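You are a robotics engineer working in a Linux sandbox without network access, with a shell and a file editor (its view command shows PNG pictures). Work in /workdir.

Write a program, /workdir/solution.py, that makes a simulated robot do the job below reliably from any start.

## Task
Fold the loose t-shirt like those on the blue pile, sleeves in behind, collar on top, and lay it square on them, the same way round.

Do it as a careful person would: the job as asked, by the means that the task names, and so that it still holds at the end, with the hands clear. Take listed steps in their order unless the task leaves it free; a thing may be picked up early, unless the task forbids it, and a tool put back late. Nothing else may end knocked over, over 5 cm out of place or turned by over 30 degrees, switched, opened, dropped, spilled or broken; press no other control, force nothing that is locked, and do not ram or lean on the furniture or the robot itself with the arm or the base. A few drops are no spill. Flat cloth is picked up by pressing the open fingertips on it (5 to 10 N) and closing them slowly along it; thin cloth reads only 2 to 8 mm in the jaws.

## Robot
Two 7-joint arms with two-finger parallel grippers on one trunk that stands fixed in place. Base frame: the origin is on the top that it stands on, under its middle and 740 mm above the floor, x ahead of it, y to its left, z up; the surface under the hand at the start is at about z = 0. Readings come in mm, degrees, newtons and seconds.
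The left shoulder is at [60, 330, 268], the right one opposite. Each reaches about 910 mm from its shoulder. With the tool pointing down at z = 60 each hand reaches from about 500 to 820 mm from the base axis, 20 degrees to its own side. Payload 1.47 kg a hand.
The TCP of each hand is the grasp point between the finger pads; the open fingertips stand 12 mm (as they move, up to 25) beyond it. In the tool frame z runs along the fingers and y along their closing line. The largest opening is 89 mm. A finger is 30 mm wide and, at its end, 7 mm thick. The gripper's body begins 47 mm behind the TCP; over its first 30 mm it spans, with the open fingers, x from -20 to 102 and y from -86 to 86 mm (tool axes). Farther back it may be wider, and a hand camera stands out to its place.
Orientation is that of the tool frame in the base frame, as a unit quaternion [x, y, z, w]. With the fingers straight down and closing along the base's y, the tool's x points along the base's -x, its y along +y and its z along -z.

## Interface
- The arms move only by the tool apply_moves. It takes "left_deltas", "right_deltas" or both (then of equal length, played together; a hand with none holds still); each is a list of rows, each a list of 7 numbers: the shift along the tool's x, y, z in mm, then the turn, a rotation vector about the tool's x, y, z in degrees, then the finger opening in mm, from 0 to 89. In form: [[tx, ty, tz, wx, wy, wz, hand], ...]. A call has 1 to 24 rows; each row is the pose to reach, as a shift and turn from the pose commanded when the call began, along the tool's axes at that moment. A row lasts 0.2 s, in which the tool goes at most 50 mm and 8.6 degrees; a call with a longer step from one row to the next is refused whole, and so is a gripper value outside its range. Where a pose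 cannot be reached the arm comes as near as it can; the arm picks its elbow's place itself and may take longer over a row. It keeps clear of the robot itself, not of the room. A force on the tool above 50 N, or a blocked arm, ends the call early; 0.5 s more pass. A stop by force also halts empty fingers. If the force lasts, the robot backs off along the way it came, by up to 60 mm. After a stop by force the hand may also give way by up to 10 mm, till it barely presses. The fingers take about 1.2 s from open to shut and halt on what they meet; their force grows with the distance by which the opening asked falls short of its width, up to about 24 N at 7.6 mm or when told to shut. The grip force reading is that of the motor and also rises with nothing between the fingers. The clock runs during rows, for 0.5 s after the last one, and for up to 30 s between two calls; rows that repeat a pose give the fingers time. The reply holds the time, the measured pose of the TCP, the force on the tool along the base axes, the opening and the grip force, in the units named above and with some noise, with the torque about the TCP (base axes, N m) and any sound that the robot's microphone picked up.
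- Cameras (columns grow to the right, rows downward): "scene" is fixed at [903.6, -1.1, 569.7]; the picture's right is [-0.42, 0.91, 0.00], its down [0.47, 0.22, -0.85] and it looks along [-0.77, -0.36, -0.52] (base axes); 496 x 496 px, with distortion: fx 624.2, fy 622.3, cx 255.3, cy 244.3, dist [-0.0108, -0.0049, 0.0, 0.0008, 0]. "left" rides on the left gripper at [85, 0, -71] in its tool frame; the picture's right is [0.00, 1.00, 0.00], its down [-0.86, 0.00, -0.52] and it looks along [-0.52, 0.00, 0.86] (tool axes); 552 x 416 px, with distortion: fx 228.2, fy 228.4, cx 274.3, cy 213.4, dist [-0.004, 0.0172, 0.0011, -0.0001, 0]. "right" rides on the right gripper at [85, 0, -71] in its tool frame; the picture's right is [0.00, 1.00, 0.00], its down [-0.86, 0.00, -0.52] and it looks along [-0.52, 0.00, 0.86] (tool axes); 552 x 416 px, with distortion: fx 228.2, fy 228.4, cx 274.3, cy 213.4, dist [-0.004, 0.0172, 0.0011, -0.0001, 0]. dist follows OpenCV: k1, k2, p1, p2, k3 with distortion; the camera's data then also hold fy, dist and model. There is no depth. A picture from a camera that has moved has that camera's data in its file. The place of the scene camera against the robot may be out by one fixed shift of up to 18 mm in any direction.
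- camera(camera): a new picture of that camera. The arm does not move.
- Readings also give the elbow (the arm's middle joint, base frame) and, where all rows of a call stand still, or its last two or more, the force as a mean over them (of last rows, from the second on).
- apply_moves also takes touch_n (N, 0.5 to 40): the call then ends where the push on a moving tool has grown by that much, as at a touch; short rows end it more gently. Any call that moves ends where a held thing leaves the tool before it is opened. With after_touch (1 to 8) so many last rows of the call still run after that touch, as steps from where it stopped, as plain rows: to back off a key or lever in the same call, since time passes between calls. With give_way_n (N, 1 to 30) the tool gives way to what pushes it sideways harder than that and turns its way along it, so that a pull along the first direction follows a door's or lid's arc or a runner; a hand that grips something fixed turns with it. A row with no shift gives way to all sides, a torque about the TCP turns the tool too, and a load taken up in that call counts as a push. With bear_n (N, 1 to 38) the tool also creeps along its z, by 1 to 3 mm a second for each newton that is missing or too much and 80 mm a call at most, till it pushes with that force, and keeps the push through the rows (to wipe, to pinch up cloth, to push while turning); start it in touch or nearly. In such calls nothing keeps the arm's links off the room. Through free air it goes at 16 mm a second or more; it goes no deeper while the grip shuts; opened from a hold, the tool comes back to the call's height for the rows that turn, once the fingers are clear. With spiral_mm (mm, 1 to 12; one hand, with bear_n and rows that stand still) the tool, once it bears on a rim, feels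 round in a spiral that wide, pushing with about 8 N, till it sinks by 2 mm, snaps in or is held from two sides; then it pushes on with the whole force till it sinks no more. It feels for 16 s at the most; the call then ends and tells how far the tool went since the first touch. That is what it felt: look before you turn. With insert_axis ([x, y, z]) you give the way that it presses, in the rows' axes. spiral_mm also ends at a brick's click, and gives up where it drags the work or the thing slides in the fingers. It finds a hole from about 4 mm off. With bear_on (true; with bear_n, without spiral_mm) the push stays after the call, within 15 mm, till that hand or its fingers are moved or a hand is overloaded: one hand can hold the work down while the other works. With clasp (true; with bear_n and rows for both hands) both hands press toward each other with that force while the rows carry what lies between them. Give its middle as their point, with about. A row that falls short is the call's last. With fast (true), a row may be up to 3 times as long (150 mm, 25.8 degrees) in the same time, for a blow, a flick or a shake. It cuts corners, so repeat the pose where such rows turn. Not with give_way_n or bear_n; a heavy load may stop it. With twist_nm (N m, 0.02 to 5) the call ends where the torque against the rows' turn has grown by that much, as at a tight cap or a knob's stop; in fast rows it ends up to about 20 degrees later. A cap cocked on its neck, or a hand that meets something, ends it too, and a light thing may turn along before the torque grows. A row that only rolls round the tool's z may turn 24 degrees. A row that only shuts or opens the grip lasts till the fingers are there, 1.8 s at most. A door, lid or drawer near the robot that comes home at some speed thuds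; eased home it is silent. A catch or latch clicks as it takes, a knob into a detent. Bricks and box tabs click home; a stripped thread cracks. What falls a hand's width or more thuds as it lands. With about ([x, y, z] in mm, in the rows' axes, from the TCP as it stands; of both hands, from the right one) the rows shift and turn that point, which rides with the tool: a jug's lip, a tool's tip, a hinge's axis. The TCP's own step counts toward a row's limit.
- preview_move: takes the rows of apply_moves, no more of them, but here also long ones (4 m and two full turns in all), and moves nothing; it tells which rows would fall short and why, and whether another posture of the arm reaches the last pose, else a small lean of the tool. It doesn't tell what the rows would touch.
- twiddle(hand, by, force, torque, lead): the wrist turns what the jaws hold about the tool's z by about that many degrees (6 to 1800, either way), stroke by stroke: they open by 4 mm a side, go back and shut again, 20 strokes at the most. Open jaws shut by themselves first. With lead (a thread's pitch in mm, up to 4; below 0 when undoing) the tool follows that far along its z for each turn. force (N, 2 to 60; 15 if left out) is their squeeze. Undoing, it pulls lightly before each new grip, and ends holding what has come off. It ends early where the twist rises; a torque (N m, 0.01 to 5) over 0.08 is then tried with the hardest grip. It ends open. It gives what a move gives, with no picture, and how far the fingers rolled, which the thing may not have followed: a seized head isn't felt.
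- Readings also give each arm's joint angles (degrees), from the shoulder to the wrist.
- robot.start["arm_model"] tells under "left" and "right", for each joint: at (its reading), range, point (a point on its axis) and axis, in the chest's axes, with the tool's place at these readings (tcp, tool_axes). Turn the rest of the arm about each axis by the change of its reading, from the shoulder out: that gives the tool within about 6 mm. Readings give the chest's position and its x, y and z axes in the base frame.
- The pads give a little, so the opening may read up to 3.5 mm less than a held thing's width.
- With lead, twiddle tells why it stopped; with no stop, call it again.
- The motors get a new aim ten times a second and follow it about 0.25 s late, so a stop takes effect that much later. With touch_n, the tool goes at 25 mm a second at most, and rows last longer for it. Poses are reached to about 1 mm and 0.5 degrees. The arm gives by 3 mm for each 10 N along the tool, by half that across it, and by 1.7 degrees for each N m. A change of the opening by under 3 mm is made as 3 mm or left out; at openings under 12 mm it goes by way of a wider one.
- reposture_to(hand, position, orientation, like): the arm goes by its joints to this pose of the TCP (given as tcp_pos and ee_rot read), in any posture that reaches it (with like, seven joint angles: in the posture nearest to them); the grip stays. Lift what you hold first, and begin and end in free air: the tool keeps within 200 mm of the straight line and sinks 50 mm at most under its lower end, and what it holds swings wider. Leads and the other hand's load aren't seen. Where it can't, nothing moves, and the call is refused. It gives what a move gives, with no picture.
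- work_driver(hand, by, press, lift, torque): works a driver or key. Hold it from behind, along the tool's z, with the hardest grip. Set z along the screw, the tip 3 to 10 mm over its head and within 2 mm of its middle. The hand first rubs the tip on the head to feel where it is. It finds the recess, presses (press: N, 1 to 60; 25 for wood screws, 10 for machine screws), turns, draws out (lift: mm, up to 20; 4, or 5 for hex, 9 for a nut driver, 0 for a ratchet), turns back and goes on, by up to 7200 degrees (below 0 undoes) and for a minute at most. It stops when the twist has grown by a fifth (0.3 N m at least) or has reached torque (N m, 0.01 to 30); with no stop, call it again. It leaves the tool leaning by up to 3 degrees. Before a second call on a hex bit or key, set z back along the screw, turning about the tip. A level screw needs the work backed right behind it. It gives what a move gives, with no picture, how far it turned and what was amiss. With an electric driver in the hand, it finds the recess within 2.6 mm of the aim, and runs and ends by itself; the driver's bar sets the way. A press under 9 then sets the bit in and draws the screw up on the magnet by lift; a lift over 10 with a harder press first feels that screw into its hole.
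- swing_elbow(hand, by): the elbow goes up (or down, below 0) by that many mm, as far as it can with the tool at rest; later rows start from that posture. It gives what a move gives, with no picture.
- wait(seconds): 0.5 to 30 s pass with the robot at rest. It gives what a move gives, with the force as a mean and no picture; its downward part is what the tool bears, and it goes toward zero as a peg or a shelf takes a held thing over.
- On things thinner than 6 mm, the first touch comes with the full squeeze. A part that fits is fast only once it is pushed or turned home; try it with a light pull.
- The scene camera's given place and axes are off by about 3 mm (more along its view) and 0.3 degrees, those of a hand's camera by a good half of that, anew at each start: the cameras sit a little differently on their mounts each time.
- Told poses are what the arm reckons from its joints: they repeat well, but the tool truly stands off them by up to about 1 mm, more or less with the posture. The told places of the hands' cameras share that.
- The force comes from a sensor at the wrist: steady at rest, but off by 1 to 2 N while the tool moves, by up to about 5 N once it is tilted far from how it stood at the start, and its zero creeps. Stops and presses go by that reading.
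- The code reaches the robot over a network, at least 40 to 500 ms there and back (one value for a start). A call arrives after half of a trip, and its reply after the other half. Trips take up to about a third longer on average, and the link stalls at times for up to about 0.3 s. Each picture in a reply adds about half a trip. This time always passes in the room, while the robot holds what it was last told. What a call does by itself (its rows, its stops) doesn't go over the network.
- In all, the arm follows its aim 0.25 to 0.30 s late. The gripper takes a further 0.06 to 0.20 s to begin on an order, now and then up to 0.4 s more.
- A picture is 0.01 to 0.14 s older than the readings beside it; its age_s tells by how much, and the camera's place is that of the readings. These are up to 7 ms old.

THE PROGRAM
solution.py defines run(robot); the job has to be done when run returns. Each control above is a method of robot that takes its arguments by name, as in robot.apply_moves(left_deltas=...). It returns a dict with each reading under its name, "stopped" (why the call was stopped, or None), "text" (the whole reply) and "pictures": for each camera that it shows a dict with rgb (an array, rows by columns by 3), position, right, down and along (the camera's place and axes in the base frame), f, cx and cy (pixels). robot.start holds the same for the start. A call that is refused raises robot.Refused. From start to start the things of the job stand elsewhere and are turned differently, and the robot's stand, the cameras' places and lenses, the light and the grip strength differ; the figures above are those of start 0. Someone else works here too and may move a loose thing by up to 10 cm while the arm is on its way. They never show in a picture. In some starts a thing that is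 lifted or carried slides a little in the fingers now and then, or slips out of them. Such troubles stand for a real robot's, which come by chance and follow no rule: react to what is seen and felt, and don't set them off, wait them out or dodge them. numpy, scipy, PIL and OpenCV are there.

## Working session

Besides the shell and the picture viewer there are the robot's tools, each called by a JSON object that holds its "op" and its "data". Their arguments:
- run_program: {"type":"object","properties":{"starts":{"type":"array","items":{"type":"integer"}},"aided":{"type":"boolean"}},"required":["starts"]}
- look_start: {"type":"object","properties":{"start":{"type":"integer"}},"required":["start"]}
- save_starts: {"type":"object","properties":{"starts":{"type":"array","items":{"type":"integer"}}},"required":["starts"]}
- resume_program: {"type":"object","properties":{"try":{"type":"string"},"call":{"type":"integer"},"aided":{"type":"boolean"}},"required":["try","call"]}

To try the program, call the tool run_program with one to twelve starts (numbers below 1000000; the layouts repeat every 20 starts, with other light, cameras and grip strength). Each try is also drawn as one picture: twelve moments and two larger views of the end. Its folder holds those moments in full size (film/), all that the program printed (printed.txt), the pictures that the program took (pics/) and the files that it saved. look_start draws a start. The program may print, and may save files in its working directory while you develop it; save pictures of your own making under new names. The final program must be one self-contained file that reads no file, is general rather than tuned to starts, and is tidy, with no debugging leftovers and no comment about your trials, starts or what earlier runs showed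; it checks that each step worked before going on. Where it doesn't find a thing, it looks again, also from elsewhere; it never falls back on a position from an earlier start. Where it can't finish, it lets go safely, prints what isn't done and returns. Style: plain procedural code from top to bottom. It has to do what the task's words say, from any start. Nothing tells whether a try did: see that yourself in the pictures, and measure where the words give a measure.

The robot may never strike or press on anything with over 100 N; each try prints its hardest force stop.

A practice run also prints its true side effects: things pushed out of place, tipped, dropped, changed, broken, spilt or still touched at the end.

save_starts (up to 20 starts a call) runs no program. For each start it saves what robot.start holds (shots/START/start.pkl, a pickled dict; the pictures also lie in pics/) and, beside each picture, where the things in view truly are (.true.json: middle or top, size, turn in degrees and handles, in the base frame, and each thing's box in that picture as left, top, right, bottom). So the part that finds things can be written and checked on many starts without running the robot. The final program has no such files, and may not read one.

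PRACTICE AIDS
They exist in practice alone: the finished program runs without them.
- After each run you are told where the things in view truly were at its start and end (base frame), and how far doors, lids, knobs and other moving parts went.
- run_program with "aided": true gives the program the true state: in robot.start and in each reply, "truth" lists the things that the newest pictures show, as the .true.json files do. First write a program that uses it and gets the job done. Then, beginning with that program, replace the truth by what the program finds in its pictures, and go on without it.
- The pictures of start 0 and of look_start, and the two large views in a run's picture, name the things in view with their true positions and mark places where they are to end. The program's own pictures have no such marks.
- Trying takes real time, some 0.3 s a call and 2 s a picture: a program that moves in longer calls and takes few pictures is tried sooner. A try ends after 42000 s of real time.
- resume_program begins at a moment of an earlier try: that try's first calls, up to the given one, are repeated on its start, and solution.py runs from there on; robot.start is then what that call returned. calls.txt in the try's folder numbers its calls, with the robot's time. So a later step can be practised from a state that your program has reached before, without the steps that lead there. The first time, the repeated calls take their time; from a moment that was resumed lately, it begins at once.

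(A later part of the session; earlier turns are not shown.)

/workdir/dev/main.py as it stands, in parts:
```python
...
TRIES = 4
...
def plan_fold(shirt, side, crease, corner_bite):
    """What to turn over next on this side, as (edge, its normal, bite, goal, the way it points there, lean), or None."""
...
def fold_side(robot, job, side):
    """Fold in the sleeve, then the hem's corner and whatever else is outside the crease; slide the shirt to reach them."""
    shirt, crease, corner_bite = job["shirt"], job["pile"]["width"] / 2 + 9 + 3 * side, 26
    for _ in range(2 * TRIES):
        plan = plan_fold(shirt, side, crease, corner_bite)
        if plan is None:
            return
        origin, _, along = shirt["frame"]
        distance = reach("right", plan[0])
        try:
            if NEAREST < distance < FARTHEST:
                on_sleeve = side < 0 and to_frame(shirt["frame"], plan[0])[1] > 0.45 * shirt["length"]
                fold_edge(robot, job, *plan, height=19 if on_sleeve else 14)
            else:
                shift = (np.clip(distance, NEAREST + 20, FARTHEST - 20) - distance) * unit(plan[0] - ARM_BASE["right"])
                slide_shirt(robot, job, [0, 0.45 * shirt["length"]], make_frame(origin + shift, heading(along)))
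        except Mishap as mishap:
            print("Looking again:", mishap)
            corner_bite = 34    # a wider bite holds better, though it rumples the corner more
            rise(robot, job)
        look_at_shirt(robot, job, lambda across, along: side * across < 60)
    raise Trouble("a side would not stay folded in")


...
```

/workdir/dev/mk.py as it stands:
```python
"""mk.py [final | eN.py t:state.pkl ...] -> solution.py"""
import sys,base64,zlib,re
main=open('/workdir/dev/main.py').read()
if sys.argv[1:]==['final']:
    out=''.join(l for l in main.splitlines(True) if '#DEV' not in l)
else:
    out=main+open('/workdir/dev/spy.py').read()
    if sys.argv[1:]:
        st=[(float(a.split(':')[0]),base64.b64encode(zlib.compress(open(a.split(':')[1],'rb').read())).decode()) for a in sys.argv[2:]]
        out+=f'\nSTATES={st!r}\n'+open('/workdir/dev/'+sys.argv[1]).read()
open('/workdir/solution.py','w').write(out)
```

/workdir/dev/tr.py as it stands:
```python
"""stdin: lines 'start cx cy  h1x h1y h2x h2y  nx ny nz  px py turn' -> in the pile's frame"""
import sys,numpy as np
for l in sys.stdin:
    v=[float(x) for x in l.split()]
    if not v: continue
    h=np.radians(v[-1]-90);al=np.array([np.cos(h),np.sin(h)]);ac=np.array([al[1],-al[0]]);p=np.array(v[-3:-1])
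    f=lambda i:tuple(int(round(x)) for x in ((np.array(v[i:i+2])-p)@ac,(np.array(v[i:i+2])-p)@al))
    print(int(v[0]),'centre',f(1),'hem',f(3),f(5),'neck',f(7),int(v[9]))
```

View /workdir/dev/v.png

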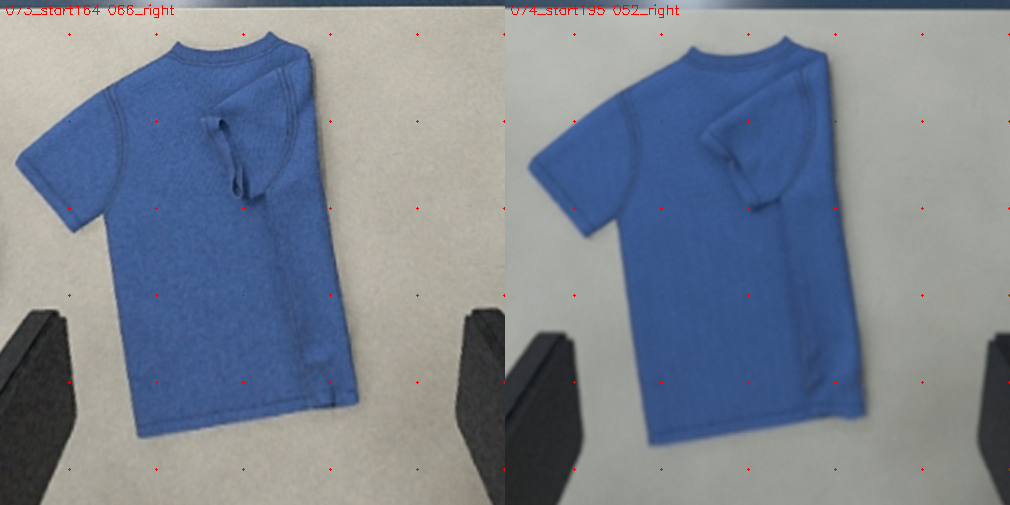

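```bash
cd /workdir && python3 - <<'E'
p='dev/main.py'
s=open(p).read()
s=s.replace('''    for _ in range(2 * TRIES):
        plan = plan_fold(shirt, side, crease, corner_bite)
''','''    for _ in range(3 * TRIES):
        plan = plan_fold(shirt, side, crease, corner_bite)
''')
s=s.replace("            corner_bite = 34    # a wider bite holds better, though it rumples the corner more\n","            corner_bite += 1    # a wider bite holds better, but too wide a one drags the shirt along\n")
open(p,'w').write(s)
E
python3 dev/mk.py final; diff solution.py dev/final_063.py; awk 'length>125' solution.py; python3 -c "import solution"; cp solution.py dev/final_075.py
```

```text
570c570
< def plan_fold(shirt, side, crease, corner_bite):
---
> def plan_fold(shirt, side, crease):
586c586
<         bite, goal, way, lean = corner_bite, [2 * (crease - 8) - shirt["half"], 6], [-1, -1], 22
---
>         bite, goal, way, lean = 26, [2 * (crease - 8) - shirt["half"], 6], [-1, -1], 22
596,598c596,598
<     shirt, crease, corner_bite = job["shirt"], job["pile"]["width"] / 2 + 9 + 3 * side, 26
<     for _ in range(3 * TRIES):
<         plan = plan_fold(shirt, side, crease, corner_bite)
---
>     shirt, crease = job["shirt"], job["pile"]["width"] / 2 + 9 + 3 * side
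>     for _ in range(2 * TRIES):
>         plan = plan_fold(shirt, side, crease)
612d611
<             corner_bite += 1    # a wider bite holds better, but too wide a one drags the shirt along
```

{"op": "run_program", "data": {"starts": [200,201,202,203,204,205,206,210,213,214,215,218]}}

```text
start 200: the program ran to its end; ended at 290 s after 141 calls; force stops 0; side effects: none; picture: runs/075_start200/film.png
truly, at the start (base frame, mm): blue t-shirt middle [471.0, -385.0, 2.0], its own corners (two of the hem, then the upper outer ends) [[465.0, -670.0, 2.0], [198.0, -471.0, 2.0], [337.0, -142.0, 3.0], [741.0, -445.0, 3.0]], the middle of its top edge [592.0, -223.0, 2.0], 100% lying open; folded blue t-shirt middle [166.0, -94.0, 31.0], turned 136.0 degrees; folded blue t-shirt middle [152.0, -97.0, 10.0], turned 134.0 degrees
truly, at the end (base frame, mm): blue t-shirt middle [172.0, -90.0, 53.0], its own corners (two of the hem, then the upper outer ends) [[136.0, -179.0, 49.0], [103.0, -139.0, 62.0], [181.0, -160.0, 57.0], [102.0, -89.0, 55.0]], the middle of its top edge [88.0, -169.0, 43.0], 27% lying open; folded blue t-shirt middle [166.0, -94.0, 31.0], turned 136.0 degrees; folded blue t-shirt middle [152.0, -97.0, 10.0], turned 134.0 degrees
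Done: the shirt lies folded on the pile, at most 3 mm over its edges.

start 201: the program ran to its end; ended at 310 s after 150 calls; force stops 0; side effects: none; picture: runs/075_start201/film.png
truly, at the start (base frame, mm): blue t-shirt middle [471.0, -428.0, 2.0], its own corners (two of the hem, then the upper outer ends) [[373.0, -696.0, 2.0], [185.0, -421.0, 2.0], [423.0, -155.0, 3.0], [707.0, -572.0, 3.0]], the middle of its top edge [638.0, -314.0, 2.0], 100% lying open; folded blue t-shirt middle [211.0, -67.0, 31.0], turned 113.0 degrees; folded blue t-shirt middle [202.0, -66.0, 10.0], turned 110.0 degrees
truly, at the end (base frame, mm): blue t-shirt middle [218.0, -68.0, 54.0], its own corners (two of the hem, then the upper outer ends) [[162.0, -126.0, 45.0], [127.0, -56.0, 46.0], [179.0, -131.0, 58.0], [156.0, -37.0, 62.0]], the middle of its top edge [106.0, -113.0, 43.0], 30% lying open; folded blue t-shirt middle [211.0, -67.0, 31.0], turned 113.0 degrees; folded blue t-shirt middle [202.0, -66.0, 10.0], turned 110.0 degrees
Done: the shirt lies folded on the pile, at most 8 mm over its edges.

start 202: the program ran to its end; ended at 313 s after 143 calls; force stops 0; side effects: none; picture: runs/075_start202/film.png
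truly, at the start (base frame, mm): blue t-shirt middle [501.0, -374.0, 2.0], its own corners (two of the hem, then the upper outer ends) [[481.0, -659.0, 2.0], [225.0, -447.0, 2.0], [379.0, -125.0, 3.0], [768.0, -447.0, 3.0]], the middle of its top edge [630.0, -218.0, 2.0], 100% lying open; folded blue t-shirt middle [199.0, -75.0, 31.0], turned 157.0 degrees; folded blue t-shirt middle [188.0, -82.0, 10.0], turned 154.0 degrees
truly, at the end (base frame, mm): blue t-shirt middle [207.0, -69.0, 53.0], its own corners (two of the hem, then the upper outer ends) [[238.0, -155.0, 45.0], [127.0, -142.0, 49.0], [213.0, -136.0, 55.0], [161.0, -98.0, 56.0]], the middle of its top edge [166.0, -177.0, 43.0], 29% lying open; folded blue t-shirt middle [200.0, -73.0, 31.0], turned 157.0 degrees; folded blue t-shirt middle [188.0, -80.0, 10.0], turned 154.0 degrees
Done: the shirt lies folded on the pile, at most 10 mm over its edges.

start 203: the program ran to its end; ended at 278 s after 137 calls; force stops 0; side effects: none; picture: runs/075_start203/film.png
truly, at the start (base frame, mm): blue t-shirt middle [444.0, -403.0, 2.0], its own corners (two of the hem, then the upper outer ends) [[441.0, -688.0, 2.0], [173.0, -491.0, 2.0], [309.0, -161.0, 3.0], [716.0, -460.0, 3.0]], the middle of its top edge [565.0, -240.0, 2.0], 100% lying open; folded blue t-shirt middle [159.0, -115.0, 31.0], turned 116.0 degrees; folded blue t-shirt middle [149.0, -114.0, 10.0], turned 113.0 degrees
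truly, at the end (base frame, mm): blue t-shirt middle [165.0, -113.0, 53.0], its own corners (two of the hem, then the upper outer ends) [[105.0, -193.0, 50.0], [66.0, -131.0, 51.0], [142.0, -183.0, 53.0], [105.0, -94.0, 66.0]], the middle of its top edge [59.0, -155.0, 43.0], 28% lying open; folded blue t-shirt middle [159.0, -115.0, 31.0], turned 116.0 degrees; folded blue t-shirt middle [149.0, -114.0, 10.0], turned 113.0 degrees
Done: the shirt lies folded on the pile, at most 6 mm over its edges.

start 204: the program ran to its end; ended at 321 s after 150 calls; force stops 0; side effects: none; picture: runs/075_start204/film.png
truly, at the start (base frame, mm): blue t-shirt middle [484.0, -372.0, 2.0], its own corners (two of the hem, then the upper outer ends) [[477.0, -657.0, 2.0], [211.0, -456.0, 2.0], [352.0, -128.0, 3.0], [754.0, -432.0, 3.0]], the middle of its top edge [606.0, -210.0, 2.0], 100% lying open; folded blue t-shirt middle [204.0, -79.0, 31.0], turned 145.0 degrees; folded blue t-shirt middle [195.0, -89.0, 10.0], turned 143.0 degrees
truly, at the end (base frame, mm): blue t-shirt middle [217.0, -71.0, 52.0], its own corners (two of the hem, then the upper outer ends) [[187.0, -162.0, 51.0], [125.0, -129.0, 53.0], [225.0, -139.0, 54.0], [159.0, -74.0, 55.0]], the middle of its top edge [157.0, -169.0, 43.0], 28% lying open; folded blue t-shirt middle [206.0, -78.0, 31.0], turned 146.0 degrees; folded blue t-shirt middle [197.0, -88.0, 10.0], turned 143.0 degrees
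Done: the shirt lies folded on the pile, at most 14 mm over its edges.

start 205: the program ran to its end; ended at 350 s after 159 calls; force stops 0; side effects: none; picture: runs/075_start205/film.png
truly, at the start (base frame, mm): blue t-shirt middle [449.0, -402.0, 2.0], its own corners (two of the hem, then the upper outer ends) [[387.0, -680.0, 2.0], [165.0, -432.0, 2.0], [366.0, -137.0, 3.0], [703.0, -513.0, 3.0]], the middle of its top edge [600.0, -266.0, 2.0], 100% lying open; folded blue t-shirt middle [208.0, -56.0, 31.0], turned 141.0 degrees; folded blue t-shirt middle [196.0, -63.0, 10.0], turned 138.0 degrees
truly, at the end (base frame, mm): blue t-shirt middle [211.0, -57.0, 52.0], its own corners (two of the hem, then the upper outer ends) [[198.0, -145.0, 46.0], [122.0, -105.0, 46.0], [221.0, -124.0, 56.0], [142.0, -59.0, 63.0]], the middle of its top edge [136.0, -150.0, 33.0], 29% lying open; folded blue t-shirt middle [209.0, -55.0, 31.0], turned 141.0 degrees; folded blue t-shirt middle [197.0, -62.0, 10.0], turned 139.0 degrees
Looking again: the right hand holds no cloth
Done: the shirt lies folded on the pile, at most 9 mm over its edges.

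start 206: the program ran to its end; ended at 350 s after 159 calls; force stops 0; side effects: none; picture: runs/075_start206/film.png
truly, at the start (base frame, mm): blue t-shirt middle [476.0, -437.0, 2.0], its own corners (two of the hem, then the upper outer ends) [[360.0, -697.0, 2.0], [192.0, -410.0, 2.0], [448.0, -161.0, 3.0], [703.0, -597.0, 3.0]], the middle of its top edge [651.0, -334.0, 2.0], 100% lying open; folded blue t-shirt middle [220.0, -66.0, 31.0], turned 152.0 degrees; folded blue t-shirt middle [211.0, -75.0, 10.0], turned 149.0 degrees
truly, at the end (base frame, mm): blue t-shirt middle [223.0, -59.0, 53.0], its own corners (two of the hem, then the upper outer ends) [[221.0, -147.0, 50.0], [157.0, -128.0, 52.0], [246.0, -127.0, 56.0], [160.0, -76.0, 55.0]], the middle of its top edge [160.0, -158.0, 43.0], 28% lying open; folded blue t-shirt middle [220.0, -66.0, 31.0], turned 152.0 degrees; folded blue t-shirt middle [211.0, -75.0, 10.0], turned 149.0 degrees
Looking again: the right hand holds no cloth
Done: the shirt lies folded on the pile, at most 7 mm over its edges.

start 210: the program ran to its end; ended at 305 s after 152 calls; force stops 0; side effects: none; picture: runs/075_start210/film.png
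truly, at the start (base frame, mm): blue t-shirt middle [480.0, -423.0, 2.0], its own corners (two of the hem, then the upper outer ends) [[486.0, -709.0, 2.0], [212.0, -520.0, 2.0], [338.0, -186.0, 3.0], [753.0, -472.0, 3.0]], the middle of its top edge [595.0, -256.0, 2.0], 100% lying open; folded blue t-shirt middle [226.0, -66.0, 31.0], turned 140.0 degrees; folded blue t-shirt middle [213.0, -73.0, 10.0], turned 138.0 degrees
truly, at the end (base frame, mm): blue t-shirt middle [227.0, -62.0, 54.0], its own corners (two of the hem, then the upper outer ends) [[201.0, -132.0, 46.0], [131.0, -108.0, 50.0], [226.0, -140.0, 57.0], [162.0, -60.0, 61.0]], the middle of its top edge [151.0, -149.0, 43.0], 28% lying open; folded blue t-shirt middle [226.0, -66.0, 31.0], turned 140.0 degrees; folded blue t-shirt middle [213.0, -73.0, 10.0], turned 138.0 degrees
Looking again: the right hand holds no cloth
Done: the shirt lies folded on the pile, at most 8 mm over its edges.

start 213: the program ran to its end; ended at 299 s after 148 calls; force stops 0; side effects: none; picture: runs/075_start213/film.png
truly, at the start (base frame, mm): blue t-shirt middle [441.0, -434.0, 2.0], its own corners (two of the hem, then the upper outer ends) [[358.0, -707.0, 2.0], [156.0, -441.0, 2.0], [380.0, -164.0, 3.0], [685.0, -565.0, 3.0]], the middle of its top edge [603.0, -311.0, 2.0], 100% lying open; folded blue t-shirt middle [175.0, -93.0, 31.0], turned 134.0 degrees; folded blue t-shirt middle [161.0, -94.0, 10.0], turned 131.0 degrees
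truly, at the end (base frame, mm): blue t-shirt middle [181.0, -90.0, 53.0], its own corners (two of the hem, then the upper outer ends) [[184.0, -188.0, 56.0], [82.0, -126.0, 46.0], [177.0, -157.0, 62.0], [108.0, -85.0, 58.0]], the middle of its top edge [94.0, -171.0, 43.0], 29% lying open; folded blue t-shirt middle [176.0, -93.0, 31.0], turned 134.0 degrees; folded blue t-shirt middle [162.0, -93.0, 10.0], turned 131.0 degrees
Done: the shirt lies folded on the pile, at most 8 mm over its edges.

start 214: the program ran to its end; ended at 358 s after 150 calls; force stops 0; side effects: none; picture: runs/075_start214/film.png
truly, at the start (base frame, mm): blue t-shirt middle [490.0, -413.0, 2.0], its own corners (two of the hem, then the upper outer ends) [[410.0, -687.0, 2.0], [205.0, -424.0, 2.0], [426.0, -144.0, 3.0], [736.0, -542.0, 3.0]], the middle of its top edge [650.0, -289.0, 2.0], 100% lying open; folded blue t-shirt middle [224.0, -58.0, 31.0], turned 122.0 degrees; folded blue t-shirt middle [210.0, -55.0, 10.0], turned 119.0 degrees
truly, at the end (base frame, mm): blue t-shirt middle [232.0, -60.0, 54.0], its own corners (two of the hem, then the upper outer ends) [[191.0, -125.0, 47.0], [138.0, -65.0, 50.0], [206.0, -128.0, 58.0], [168.0, -37.0, 63.0]], the middle of its top edge [128.0, -120.0, 43.0], 29% lying open; folded blue t-shirt middle [225.0, -57.0, 31.0], turned 122.0 degrees; folded blue t-shirt middle [211.0, -55.0, 10.0], turned 119.0 degrees
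Done: the shirt lies folded on the pile, at most 5 mm over its edges.

start 215: the program ran to its end; ended at 295 s after 142 calls; force stops 0; side effects: none; picture: runs/075_start215/film.png
truly, at the start (base frame, mm): blue t-shirt middle [492.0, -379.0, 2.0], its own corners (two of the hem, then the upper outer ends) [[487.0, -665.0, 2.0], [220.0, -466.0, 2.0], [357.0, -137.0, 3.0], [763.0, -438.0, 3.0]], the middle of its top edge [612.0, -217.0, 2.0], 100% lying open; folded blue t-shirt middle [196.0, -85.0, 31.0], turned 134.0 degrees; folded blue t-shirt middle [182.0, -86.0, 10.0], turned 131.0 degrees
truly, at the end (base frame, mm): blue t-shirt middle [206.0, -81.0, 53.0], its own corners (two of the hem, then the upper outer ends) [[169.0, -166.0, 47.0], [117.0, -121.0, 49.0], [215.0, -147.0, 53.0], [143.0, -80.0, 57.0]], the middle of its top edge [113.0, -156.0, 43.0], 28% lying open; folded blue t-shirt middle [198.0, -85.0, 31.0], turned 134.0 degrees; folded blue t-shirt middle [184.0, -86.0, 10.0], turned 132.0 degrees
Done: the shirt lies folded on the pile, at most 6 mm over its edges.

start 218: the program ran to its end; ended at 305 s after 150 calls; force stops 0; side effects: none; picture: runs/075_start218/film.png
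truly, at the start (base frame, mm): blue t-shirt middle [478.0, -394.0, 2.0], its own corners (two of the hem, then the upper outer ends) [[441.0, -677.0, 2.0], [198.0, -449.0, 2.0], [373.0, -138.0, 3.0], [741.0, -483.0, 3.0]], the middle of its top edge [617.0, -246.0, 2.0], 100% lying open; folded blue t-shirt middle [203.0, -83.0, 31.0], turned 156.0 degrees; folded blue t-shirt middle [192.0, -90.0, 10.0], turned 153.0 degrees
truly, at the end (base frame, mm): blue t-shirt middle [212.0, -69.0, 53.0], its own corners (two of the hem, then the upper outer ends) [[200.0, -148.0, 48.0], [131.0, -136.0, 47.0], [242.0, -129.0, 59.0], [158.0, -89.0, 55.0]], the middle of its top edge [169.0, -180.0, 43.0], 29% lying open; folded blue t-shirt middle [203.0, -83.0, 31.0], turned 156.0 degrees; folded blue t-shirt middle [192.0, -90.0, 10.0], turned 153.0 degrees
Done: the shirt lies folded on the pile, at most 10 mm over its edges.
```

```bash
cd /workdir && python3 dev/bulge.py 075; python3 dev/tr.py <<'E'
200 172 -90 136 -179 103 -139 88 -169 43 166 -94 136
201 218 -68 162 -126 127 -56 106 -113 43 211 -67 113
202 207 -69 238 -155 127 -142 166 -177 43 200 -73 157
203 165 -113 105 -193 66 -131 59 -155 43 159 -115 116
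204 217 -71 187 -162 125 -129 157 -169 43 206 -78 146
205 211 -57 198 -145 122 -105 136 -150 33 209 -55 141
206 223 -59 221 -147 157 -128 160 -158 43 220 -66 152
210 227 -62 201 -132 131 -108 151 -149 43 226 -66 140
213 181 -90 184 -188 82 -126 94 -171 43 176 -93 134
214 232 -60 191 -125 138 -65 128 -120 43 225 -57 122
215 206 -81 169 -166 117 -121 113 -156 43 198 -85 134
218 212 -69 200 -148 131 -136 169 -180 43 203 -83 156
E
for s in 205 206 210; do grep camera runs/075_start$s/calls.txt | head -14 | cut -d' ' -f1 | tr '\n' ' '; echo; done
python3 dev/w.py 075_200:pR-1 075_201:pR-1 075_202:pR-1 075_203:pR-1 075_204:pR-1 075_205:pR-1 075_206:pR-1 075_210:pR-1 075_213:pR-1 075_214:pR-1 075_215:pR-1 075_218:pR-1 cols=4 s=0.8
```

```text
075_start200 pile 175x217 now 178x227 box 184 v -115..112 L: line    1@  35 med   4 ext   93 | R: line    2@  95 med   3 ext   91
075_start201 pile 175x214 now 183x230 box 193 v -118..109 L: line    3@ -85 med   9 ext   98 | R: line    2@  55 med   1 ext   95
075_start202 pile 172x215 now 184x228 box 194 v -114..112 L: line    1@  25 med   6 ext   95 | R: line    2@ -50 med   5 ext   98
075_start203 pile 176x215 now 180x225 box 191 v -115..111 L: line    2@  55 med   5 ext   96 | R: line    2@ -45 med   7 ext   95
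075_start204 pile 175x217 now 189x230 box 192 v -114..116 L: line    1@  60 med   2 ext   89 | R: line    2@  95 med   6 ext  103
075_start205 pile 171x213 now 181x223 box 187 v -116..106 L: line    1@  40 med   2 ext   91 | R: line    3@ -45 med   5 ext   95
075_start206 pile 174x217 now 181x230 box 190 v -119..112 L: line    1@ -40 med   6 ext   98 | R: line    3@ -50 med   3 ext   91
075_start210 pile 171x213 now 178x222 box 187 v -114..106 L: line    1@  35 med   8 ext   98 | R: line    1@ -10 med   2 ext   89
075_start213 pile 173x214 now 181x228 box 190 v -115..111 L: line    1@  55 med   6 ext   97 | R: line    2@ -25 med   2 ext   92
075_start214 pile 172x211 now 177x223 box 183 v -113..108 L: line    4@ -75 med   6 ext   89 | R: line    2@  55 med   2 ext   94
075_start215 pile 172x213 now 176x224 box 186 v -114..110 L: line    1@  45 med   6 ext   92 | R: line    6@ -50 med   4 ext   94
075_start218 pile 175x218 now 187x234 box 192 v -116..117 L: line    2@  65 med   3 ext   93 | R: line    3@ -70 med   3 ext   99
200 centre (2, 7) hem (37, -82) (-14, -76) neck (-4, -108) 43
201 centre (4, 6) hem (35, -68) (-43, -73) neck (1, -115) 43
202 centre (5, 6) hem (67, -61) (-40, -92) neck (9, -109) 43
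203 centre (1, 6) hem (46, -83) (-26, -91) neck (-8, -107) 43
204 centre (5, 12) hem (31, -80) (-39, -88) neck (10, -103) 43
205 centre (3, 0) hem (48, -77) (-36, -94) neck (3, -120) 33
206 centre (-1, 8) hem (39, -71) (-27, -84) neck (-10, -109) 43
210 centre (-2, 4) hem (23, -67) (-46, -93) neck (-4, -112) 43
213 centre (1, 6) hem (74, -60) (-42, -91) neck (-1, -113) 43
214 centre (6, 4) hem (40, -65) (-39, -78) neck (2, -116) 43
215 centre (3, 9) hem (38, -77) (-30, -83) neck (-8, -110) 43
218 centre (3, 16) hem (24, -61) (-44, -78) neck (8, -102) 43
3 5 7 9 11 13 21 23 30 32 40 42 50 57 
3 5 7 9 11 13 21 23 30 32 40 42 50 57 
3 5 7 9 11 13 21 23 30 32 40 42 50 52 
```

View /workdir/dev/v.png

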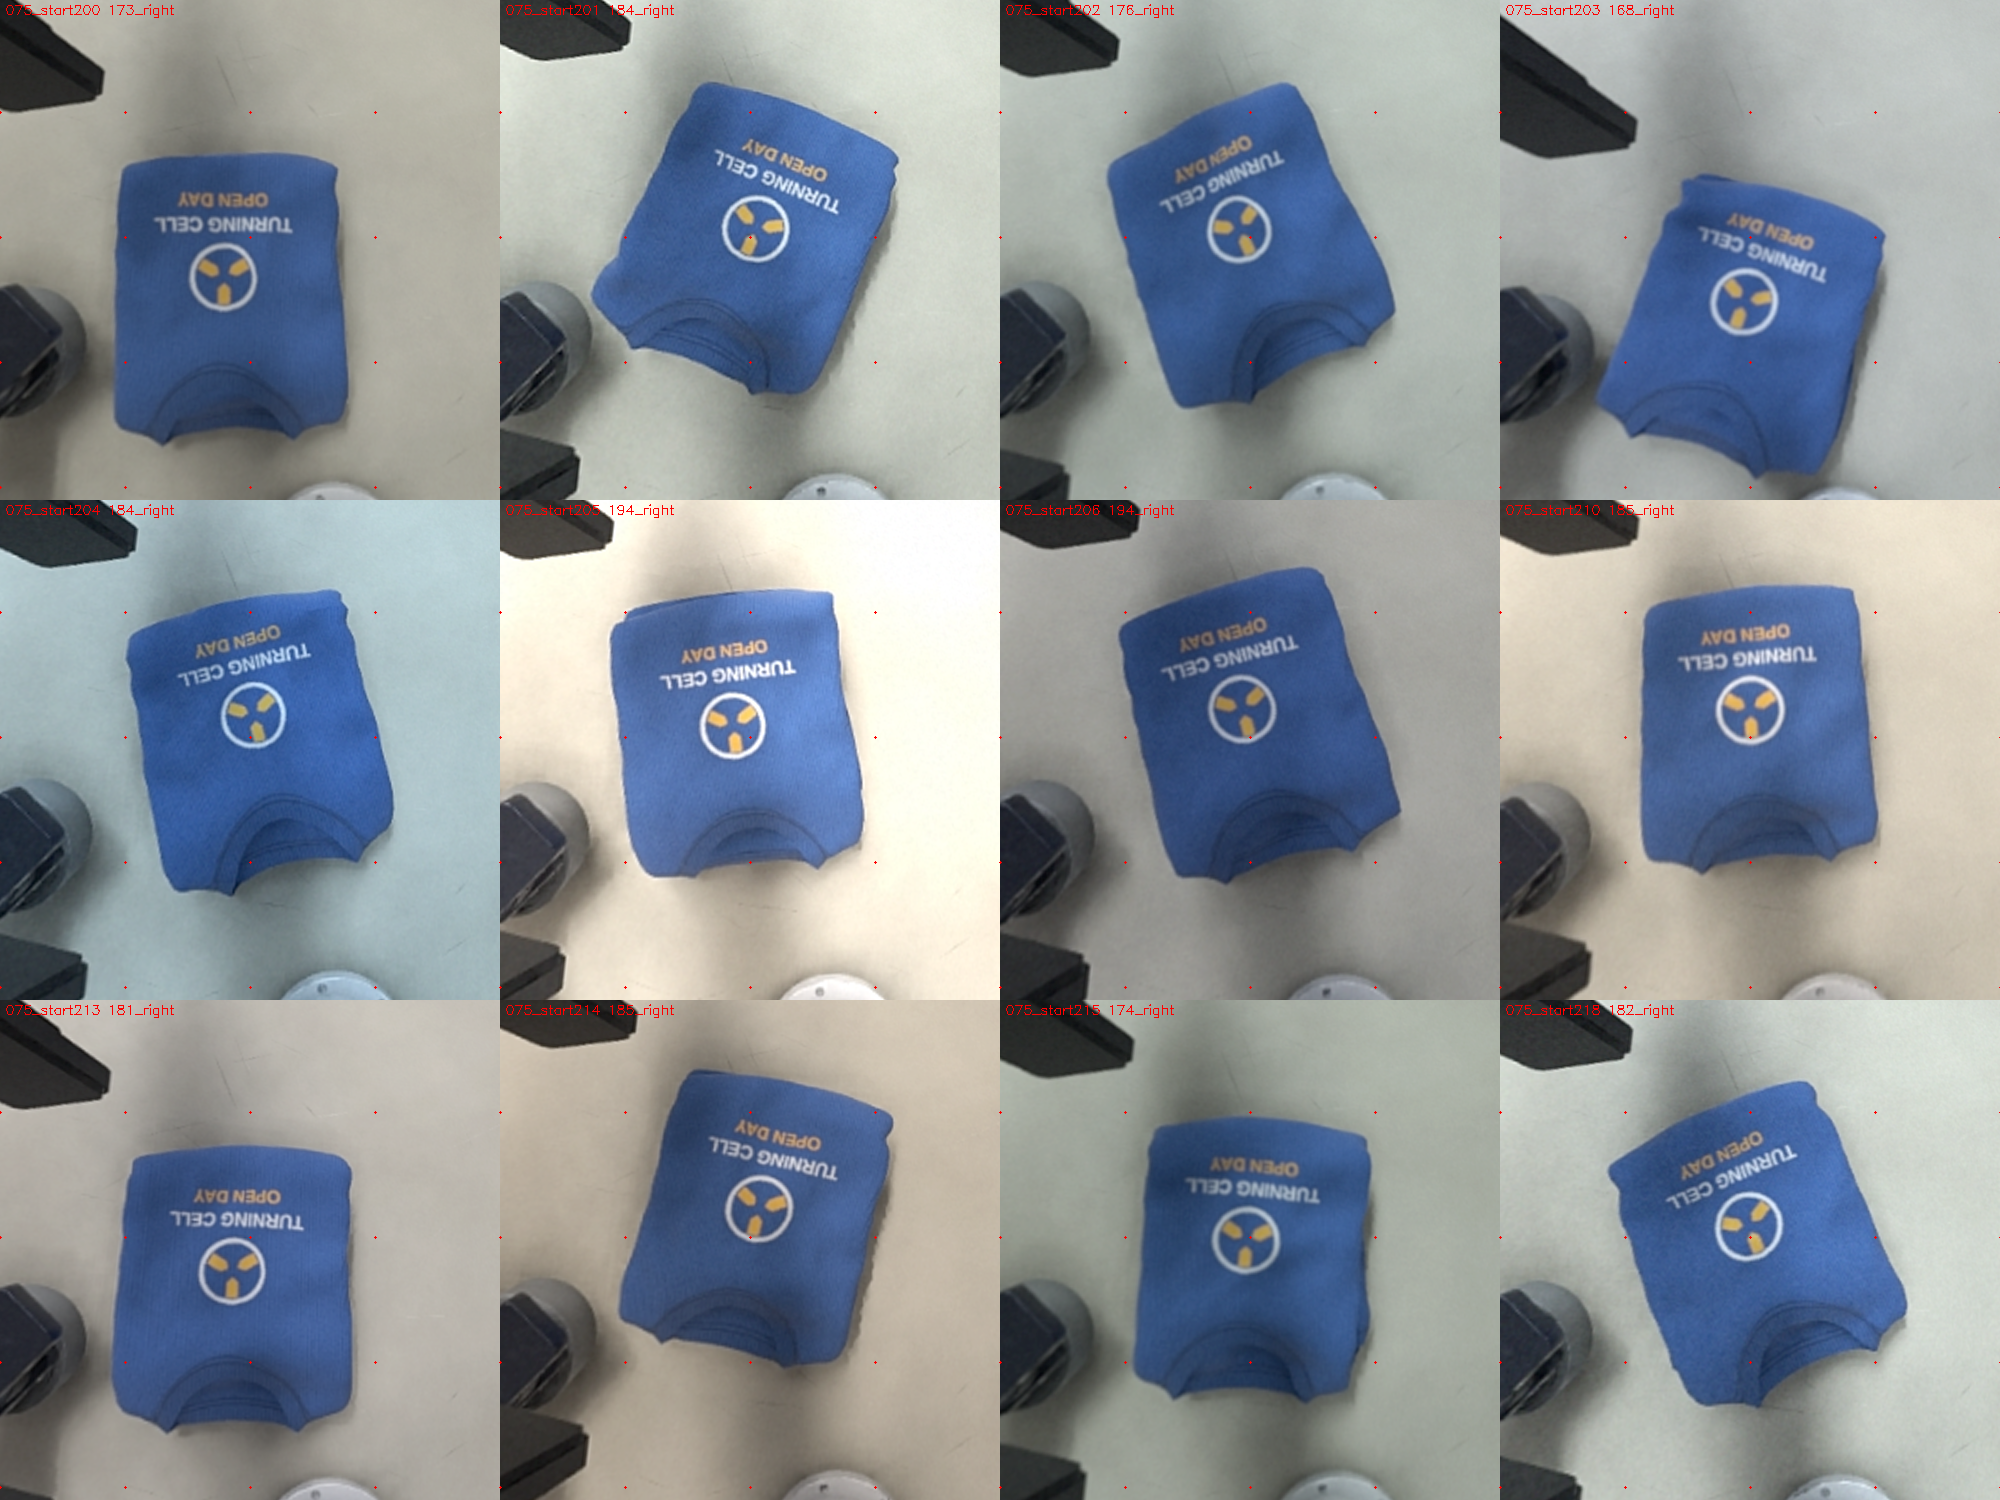

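{"op": "run_program", "data": {"starts": [207,208,209,211,212,216,217,219]}}

```text
start 207: the program ran to its end; ended at 330 s after 142 calls; force stops 0; side effects: none; picture: runs/076_start207/film.png
truly, at the start (base frame, mm): blue t-shirt middle [501.0, -401.0, 2.0], its own corners (two of the hem, then the upper outer ends) [[466.0, -684.0, 2.0], [221.0, -459.0, 2.0], [393.0, -146.0, 3.0], [764.0, -488.0, 3.0]], the middle of its top edge [638.0, -252.0, 2.0], 100% lying open; folded blue t-shirt middle [169.0, -75.0, 31.0], turned 143.0 degrees; folded blue t-shirt middle [159.0, -84.0, 10.0], turned 140.0 degrees
truly, at the end (base frame, mm): blue t-shirt middle [176.0, -69.0, 53.0], its own corners (two of the hem, then the upper outer ends) [[167.0, -152.0, 56.0], [96.0, -112.0, 45.0], [184.0, -140.0, 61.0], [108.0, -73.0, 60.0]], the middle of its top edge [105.0, -168.0, 43.0], 29% lying open; folded blue t-shirt middle [169.0, -75.0, 31.0], turned 143.0 degrees; folded blue t-shirt middle [159.0, -84.0, 10.0], turned 140.0 degrees
Done: the shirt lies folded on the pile, at most 9 mm over its edges.

start 208: the program ran to its end; ended at 308 s after 150 calls; force stops 0; side effects: none; picture: runs/076_start208/film.png
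truly, at the start (base frame, mm): blue t-shirt middle [436.0, -429.0, 2.0], its own corners (two of the hem, then the upper outer ends) [[396.0, -712.0, 2.0], [155.0, -482.0, 2.0], [333.0, -172.0, 3.0], [697.0, -521.0, 3.0]], the middle of its top edge [576.0, -283.0, 2.0], 100% lying open; folded blue t-shirt middle [202.0, -85.0, 31.0], turned 150.0 degrees; folded blue t-shirt middle [194.0, -95.0, 10.0], turned 147.0 degrees
truly, at the end (base frame, mm): blue t-shirt middle [212.0, -80.0, 53.0], its own corners (two of the hem, then the upper outer ends) [[185.0, -154.0, 61.0], [137.0, -141.0, 51.0], [233.0, -152.0, 55.0], [152.0, -88.0, 57.0]], the middle of its top edge [161.0, -169.0, 43.0], 27% lying open; folded blue t-shirt middle [203.0, -85.0, 31.0], turned 150.0 degrees; folded blue t-shirt middle [194.0, -95.0, 10.0], turned 148.0 degrees
Done: the shirt lies folded on the pile, at most 8 mm over its edges.

start 209: the program ran to its end; ended at 332 s after 139 calls; force stops 0; side effects: none; picture: runs/076_start209/film.png
truly, at the start (base frame, mm): blue t-shirt middle [484.0, -398.0, 2.0], its own corners (two of the hem, then the upper outer ends) [[409.0, -673.0, 2.0], [200.0, -414.0, 2.0], [415.0, -129.0, 3.0], [732.0, -522.0, 3.0]], the middle of its top edge [642.0, -270.0, 2.0], 100% lying open; folded blue t-shirt middle [209.0, -87.0, 31.0], turned 123.0 degrees; folded blue t-shirt middle [194.0, -83.0, 10.0], turned 120.0 degrees
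truly, at the end (base frame, mm): blue t-shirt middle [214.0, -82.0, 53.0], its own corners (two of the hem, then the upper outer ends) [[179.0, -152.0, 45.0], [121.0, -107.0, 46.0], [204.0, -146.0, 61.0], [154.0, -66.0, 56.0]], the middle of its top edge [112.0, -148.0, 43.0], 29% lying open; folded blue t-shirt middle [209.0, -87.0, 31.0], turned 123.0 degrees; folded blue t-shirt middle [194.0, -83.0, 10.0], turned 120.0 degrees
Done: the shirt lies folded on the pile, at most 8 mm over its edges.

start 211: the program ran to its end; ended at 314 s after 150 calls; force stops 0; side effects: none; picture: runs/076_start211/film.png
truly, at the start (base frame, mm): blue t-shirt middle [443.0, -385.0, 2.0], its own corners (two of the hem, then the upper outer ends) [[414.0, -669.0, 2.0], [165.0, -448.0, 2.0], [330.0, -132.0, 3.0], [708.0, -466.0, 3.0]], the middle of its top edge [578.0, -233.0, 2.0], 100% lying open; folded blue t-shirt middle [222.0, -43.0, 31.0], turned 143.0 degrees; folded blue t-shirt middle [212.0, -52.0, 10.0], turned 141.0 degrees
truly, at the end (base frame, mm): blue t-shirt middle [237.0, -31.0, 54.0], its own corners (two of the hem, then the upper outer ends) [[214.0, -111.0, 51.0], [143.0, -85.0, 50.0], [249.0, -95.0, 57.0], [188.0, -53.0, 57.0]], the middle of its top edge [164.0, -124.0, 43.0], 28% lying open; folded blue t-shirt middle [224.0, -41.0, 31.0], turned 144.0 degrees; folded blue t-shirt middle [214.0, -50.0, 10.0], turned 141.0 degrees
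Done: the shirt lies folded on the pile, at most 9 mm over its edges.

start 212: the program ran to its end; ended at 334 s after 159 calls; force stops 0; side effects: none; picture: runs/076_start212/film.png
truly, at the start (base frame, mm): blue t-shirt middle [469.0, -439.0, 2.0], its own corners (two of the hem, then the upper outer ends) [[390.0, -713.0, 2.0], [184.0, -452.0, 2.0], [402.0, -170.0, 3.0], [715.0, -566.0, 3.0]], the middle of its top edge [628.0, -313.0, 2.0], 100% lying open; folded blue t-shirt middle [244.0, -24.0, 31.0], turned 142.0 degrees; folded blue t-shirt middle [233.0, -33.0, 10.0], turned 140.0 degrees
truly, at the end (base frame, mm): blue t-shirt middle [264.0, -14.0, 52.0], its own corners (two of the hem, then the upper outer ends) [[255.0, -119.0, 46.0], [163.0, -60.0, 46.0], [280.0, -76.0, 51.0], [200.0, -14.0, 55.0]], the middle of its top edge [197.0, -109.0, 43.0], 28% lying open; folded blue t-shirt middle [246.0, -23.0, 31.0], turned 143.0 degrees; folded blue t-shirt middle [235.0, -32.0, 10.0], turned 140.0 degrees
Looking again: the right hand holds no cloth
Done: the shirt lies folded on the pile, at most 17 mm over its edges.

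start 216: the program ran to its end; ended at 313 s after 143 calls; force stops 0; side effects: none; picture: runs/076_start216/film.png
truly, at the start (base frame, mm): blue t-shirt middle [474.0, -410.0, 2.0], its own corners (two of the hem, then the upper outer ends) [[516.0, -692.0, 2.0], [220.0, -540.0, 2.0], [302.0, -192.0, 3.0], [751.0, -424.0, 3.0]], the middle of its top edge [567.0, -230.0, 2.0], 100% lying open; folded blue t-shirt middle [221.0, -50.0, 31.0], turned 147.0 degrees; folded blue t-shirt middle [212.0, -60.0, 10.0], turned 144.0 degrees
truly, at the end (base frame, mm): blue t-shirt middle [222.0, -50.0, 54.0], its own corners (two of the hem, then the upper outer ends) [[210.0, -122.0, 43.0], [157.0, -110.0, 49.0], [245.0, -116.0, 61.0], [155.0, -63.0, 61.0]], the middle of its top edge [155.0, -150.0, 35.0], 28% lying open; folded blue t-shirt middle [221.0, -50.0, 31.0], turned 147.0 degrees; folded blue t-shirt middle [212.0, -60.0, 10.0], turned 144.0 degrees
Done: the shirt lies folded on the pile, at most 3 mm over its edges.

start 217: the program ran to its end; ended at 356 s after 159 calls; force stops 0; side effects: none; picture: runs/076_start217/film.png
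truly, at the start (base frame, mm): blue t-shirt middle [459.0, -399.0, 2.0], its own corners (two of the hem, then the upper outer ends) [[399.0, -678.0, 2.0], [175.0, -432.0, 2.0], [374.0, -135.0, 3.0], [713.0, -508.0, 3.0]], the middle of its top edge [609.0, -262.0, 2.0], 100% lying open; folded blue t-shirt middle [232.0, -38.0, 31.0], turned 126.0 degrees; folded blue t-shirt middle [215.0, -33.0, 10.0], turned 124.0 degrees
truly, at the end (base frame, mm): blue t-shirt middle [235.0, -38.0, 52.0], its own corners (two of the hem, then the upper outer ends) [[202.0, -117.0, 52.0], [135.0, -58.0, 49.0], [215.0, -100.0, 58.0], [166.0, -25.0, 59.0]], the middle of its top edge [138.0, -108.0, 40.0], 30% lying open; folded blue t-shirt middle [232.0, -38.0, 31.0], turned 126.0 degrees; folded blue t-shirt middle [215.0, -33.0, 10.0], turned 124.0 degrees
Looking again: the right hand holds no cloth
Done: the shirt lies folded on the pile, at most 9 mm over its edges.

start 219: the program ran to its end; ended at 326 s after 147 calls; force stops 0; side effects: none; picture: runs/076_start219/film.png
truly, at the start (base frame, mm): blue t-shirt middle [449.0, -438.0, 2.0], its own corners (two of the hem, then the upper outer ends) [[360.0, -710.0, 2.0], [163.0, -441.0, 2.0], [391.0, -167.0, 3.0], [690.0, -574.0, 3.0]], the middle of its top edge [612.0, -318.0, 2.0], 100% lying open; folded blue t-shirt middle [181.0, -130.0, 31.0], turned 130.0 degrees; folded blue t-shirt middle [164.0, -127.0, 10.0], turned 128.0 degrees
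truly, at the end (base frame, mm): blue t-shirt middle [195.0, -125.0, 54.0], its own corners (two of the hem, then the upper outer ends) [[161.0, -218.0, 50.0], [97.0, -157.0, 51.0], [197.0, -191.0, 57.0], [134.0, -107.0, 64.0]], the middle of its top edge [110.0, -196.0, 43.0], 27% lying open; folded blue t-shirt middle [181.0, -130.0, 31.0], turned 130.0 degrees; folded blue t-shirt middle [164.0, -127.0, 10.0], turned 128.0 degrees
Done: the shirt lies folded on the pile, at most 9 mm over its edges.
```

```bash
cd /workdir && python3 dev/bulge.py 076; python3 dev/tr.py <<'E'
207 176 -69 167 -152 96 -112 105 -168 43 169 -75 143
208 212 -80 185 -154 137 -141 161 -169 43 203 -85 150
209 214 -82 179 -152 121 -107 112 -148 43 209 -87 123
211 237 -31 214 -111 143 -85 164 -124 43 224 -41 144
212 264 -14 255 -119 163 -60 197 -109 43 246 -23 143
216 222 -50 210 -122 157 -110 155 -150 35 221 -50 147
217 235 -38 202 -117 135 -58 138 -108 40 232 -38 126
219 195 -125 161 -218 97 -157 110 -196 43 181 -130 130
E
for s in 212 217; do grep camera runs/076_start$s/calls.txt | head -14 | cut -d' ' -f1 | tr '\n' ' '; echo; done
cmp solution.py dev/final_075.py && cmp solution.py runs/076_start219/solution.py && echo same; grep -n "DEV\|open(\|pickle\|truth\|imwrite" solution.py; grep -n "print(" solution.py; grep -n "#" solution.py | grep -v -- "-----"
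python3 dev/w.py 076_207:pR-1 076_208:pR-1 076_209:pR-1 076_211:pR-1 076_212:pR-1 076_216:pR-1 076_217:pR-1 076_219:pR-1 cols=4 s=0.8
```

```text
076_start207 pile 174x216 now 183x231 box 187 v -119..114 L: line    1@  40 med   1 ext   91 | R: line    2@ -40 med   4 ext   96
076_start208 pile 173x216 now 180x226 box 186 v -114..111 L: line    2@  35 med   3 ext   88 | R: line    2@ -75 med   3 ext   97
076_start209 pile 174x214 now 180x230 box 188 v -118..111 L: line    1@ -60 med   5 ext   98 | R: line    2@ -55 med   3 ext   90
076_start211 pile 173x215 now 180x228 box 187 v -108..119 L: line    2@  60 med   4 ext   91 | R: line    5@ -45 med   4 ext   96
076_start212 pile 173x215 now 184x225 box 190 v -108..119 L: line    1@  65 med   2 ext   85 | R: line    1@  10 med   5 ext  105
076_start216 pile 173x215 now 178x220 box 182 v -116..104 L: line    1@  85 med   2 ext   91 | R: line    2@ -65 med   3 ext   91
076_start217 pile 174x214 now 188x226 box 193 v -118..108 L: line    2@  50 med   5 ext   98 | R: line    1@  60 med   3 ext   95
076_start219 pile 174x215 now 184x221 box 189 v -106..115 L: line    1@  45 med   3 ext   91 | R: line    2@  90 med   3 ext   98
207 centre (2, 9) hem (45, -63) (-36, -73) neck (5, -113) 43
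208 centre (5, 9) hem (19, -69) (-29, -81) neck (6, -94) 43
209 centre (-1, 7) hem (38, -61) (-31, -85) neck (-2, -115) 43
211 centre (5, 16) hem (33, -63) (-40, -83) neck (0, -102) 43
212 centre (9, 18) hem (65, -71) (-44, -80) neck (13, -98) 43
216 centre (1, 1) hem (30, -66) (-21, -85) neck (-1, -120) 35
217 centre (2, 2) hem (46, -71) (-41, -90) neck (1, -117) 40
219 centre (5, 14) hem (55, -72) (-33, -82) neck (5, -97) 43
3 5 7 9 11 13 21 23 30 32 40 42 50 57 
3 5 7 9 11 13 21 23 30 32 40 42 50 57 
same
611:            print("Looking again:", mishap)
688:        print(f"Going {'on' if onward else 'back'} with one hand:", mishap)
704:            print("Looking again:", mishap)
800:            print("Looking again:", mishap)
812:        print("Going on with one hand:", mishap)
839:    print(f"Done: the shirt lies folded on the pile, at most {max(overhang, 0):.0f} mm over its edges.")
858:            print(f"Stopped: {trouble}. Not done: {', '.join(name for _, name in steps[number:])}.")
862:                print("The hands could not be drawn clear:", mishap)
22:FINGERTIP = 25.0        # the shut fingertips stand this far beyond the TCP
23:SPREAD_RISE = 13.0      # fully open, they stand this much farther back
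24:EMPTY = 1.0             # jaws that read less than this hold no cloth
27:NEAREST, FARTHEST = 225.0, 715.0    # from an arm's base, for upright fingers on the table
28:WORK_HEADING = 45.0                 # along this heading both hands can work side by side
153:        if lifted_off and not job["holding"]:    # fingers that lift off pressed cloth end the call, too
526:    beyond = goal + 0.07 * flat(goal - start)    # the ends lag behind, and coming back straightens the cloth
590:    lean = lean if side < 0 else max(lean - 25, 0)    # leaning away from its base, the wrist would flip
612:            corner_bite += 1    # a wider bite holds better, but too wide a one drags the shirt along
675:    for hand, splay in (("left", 15), ("right", np.clip(92 - 1.2 * half, 8, 32))):    # keeps the wrists apart
687:        onward = done > 4    # a corner that is lost early falls back to where it lay
747:    return 0.8 * (sway - np.clip(sway, -4, 4))    # some of it is the cloth curling
758:            slant = 5 * seen["frame"][2]    # seen from here, the face of the fold adds to the outline
```

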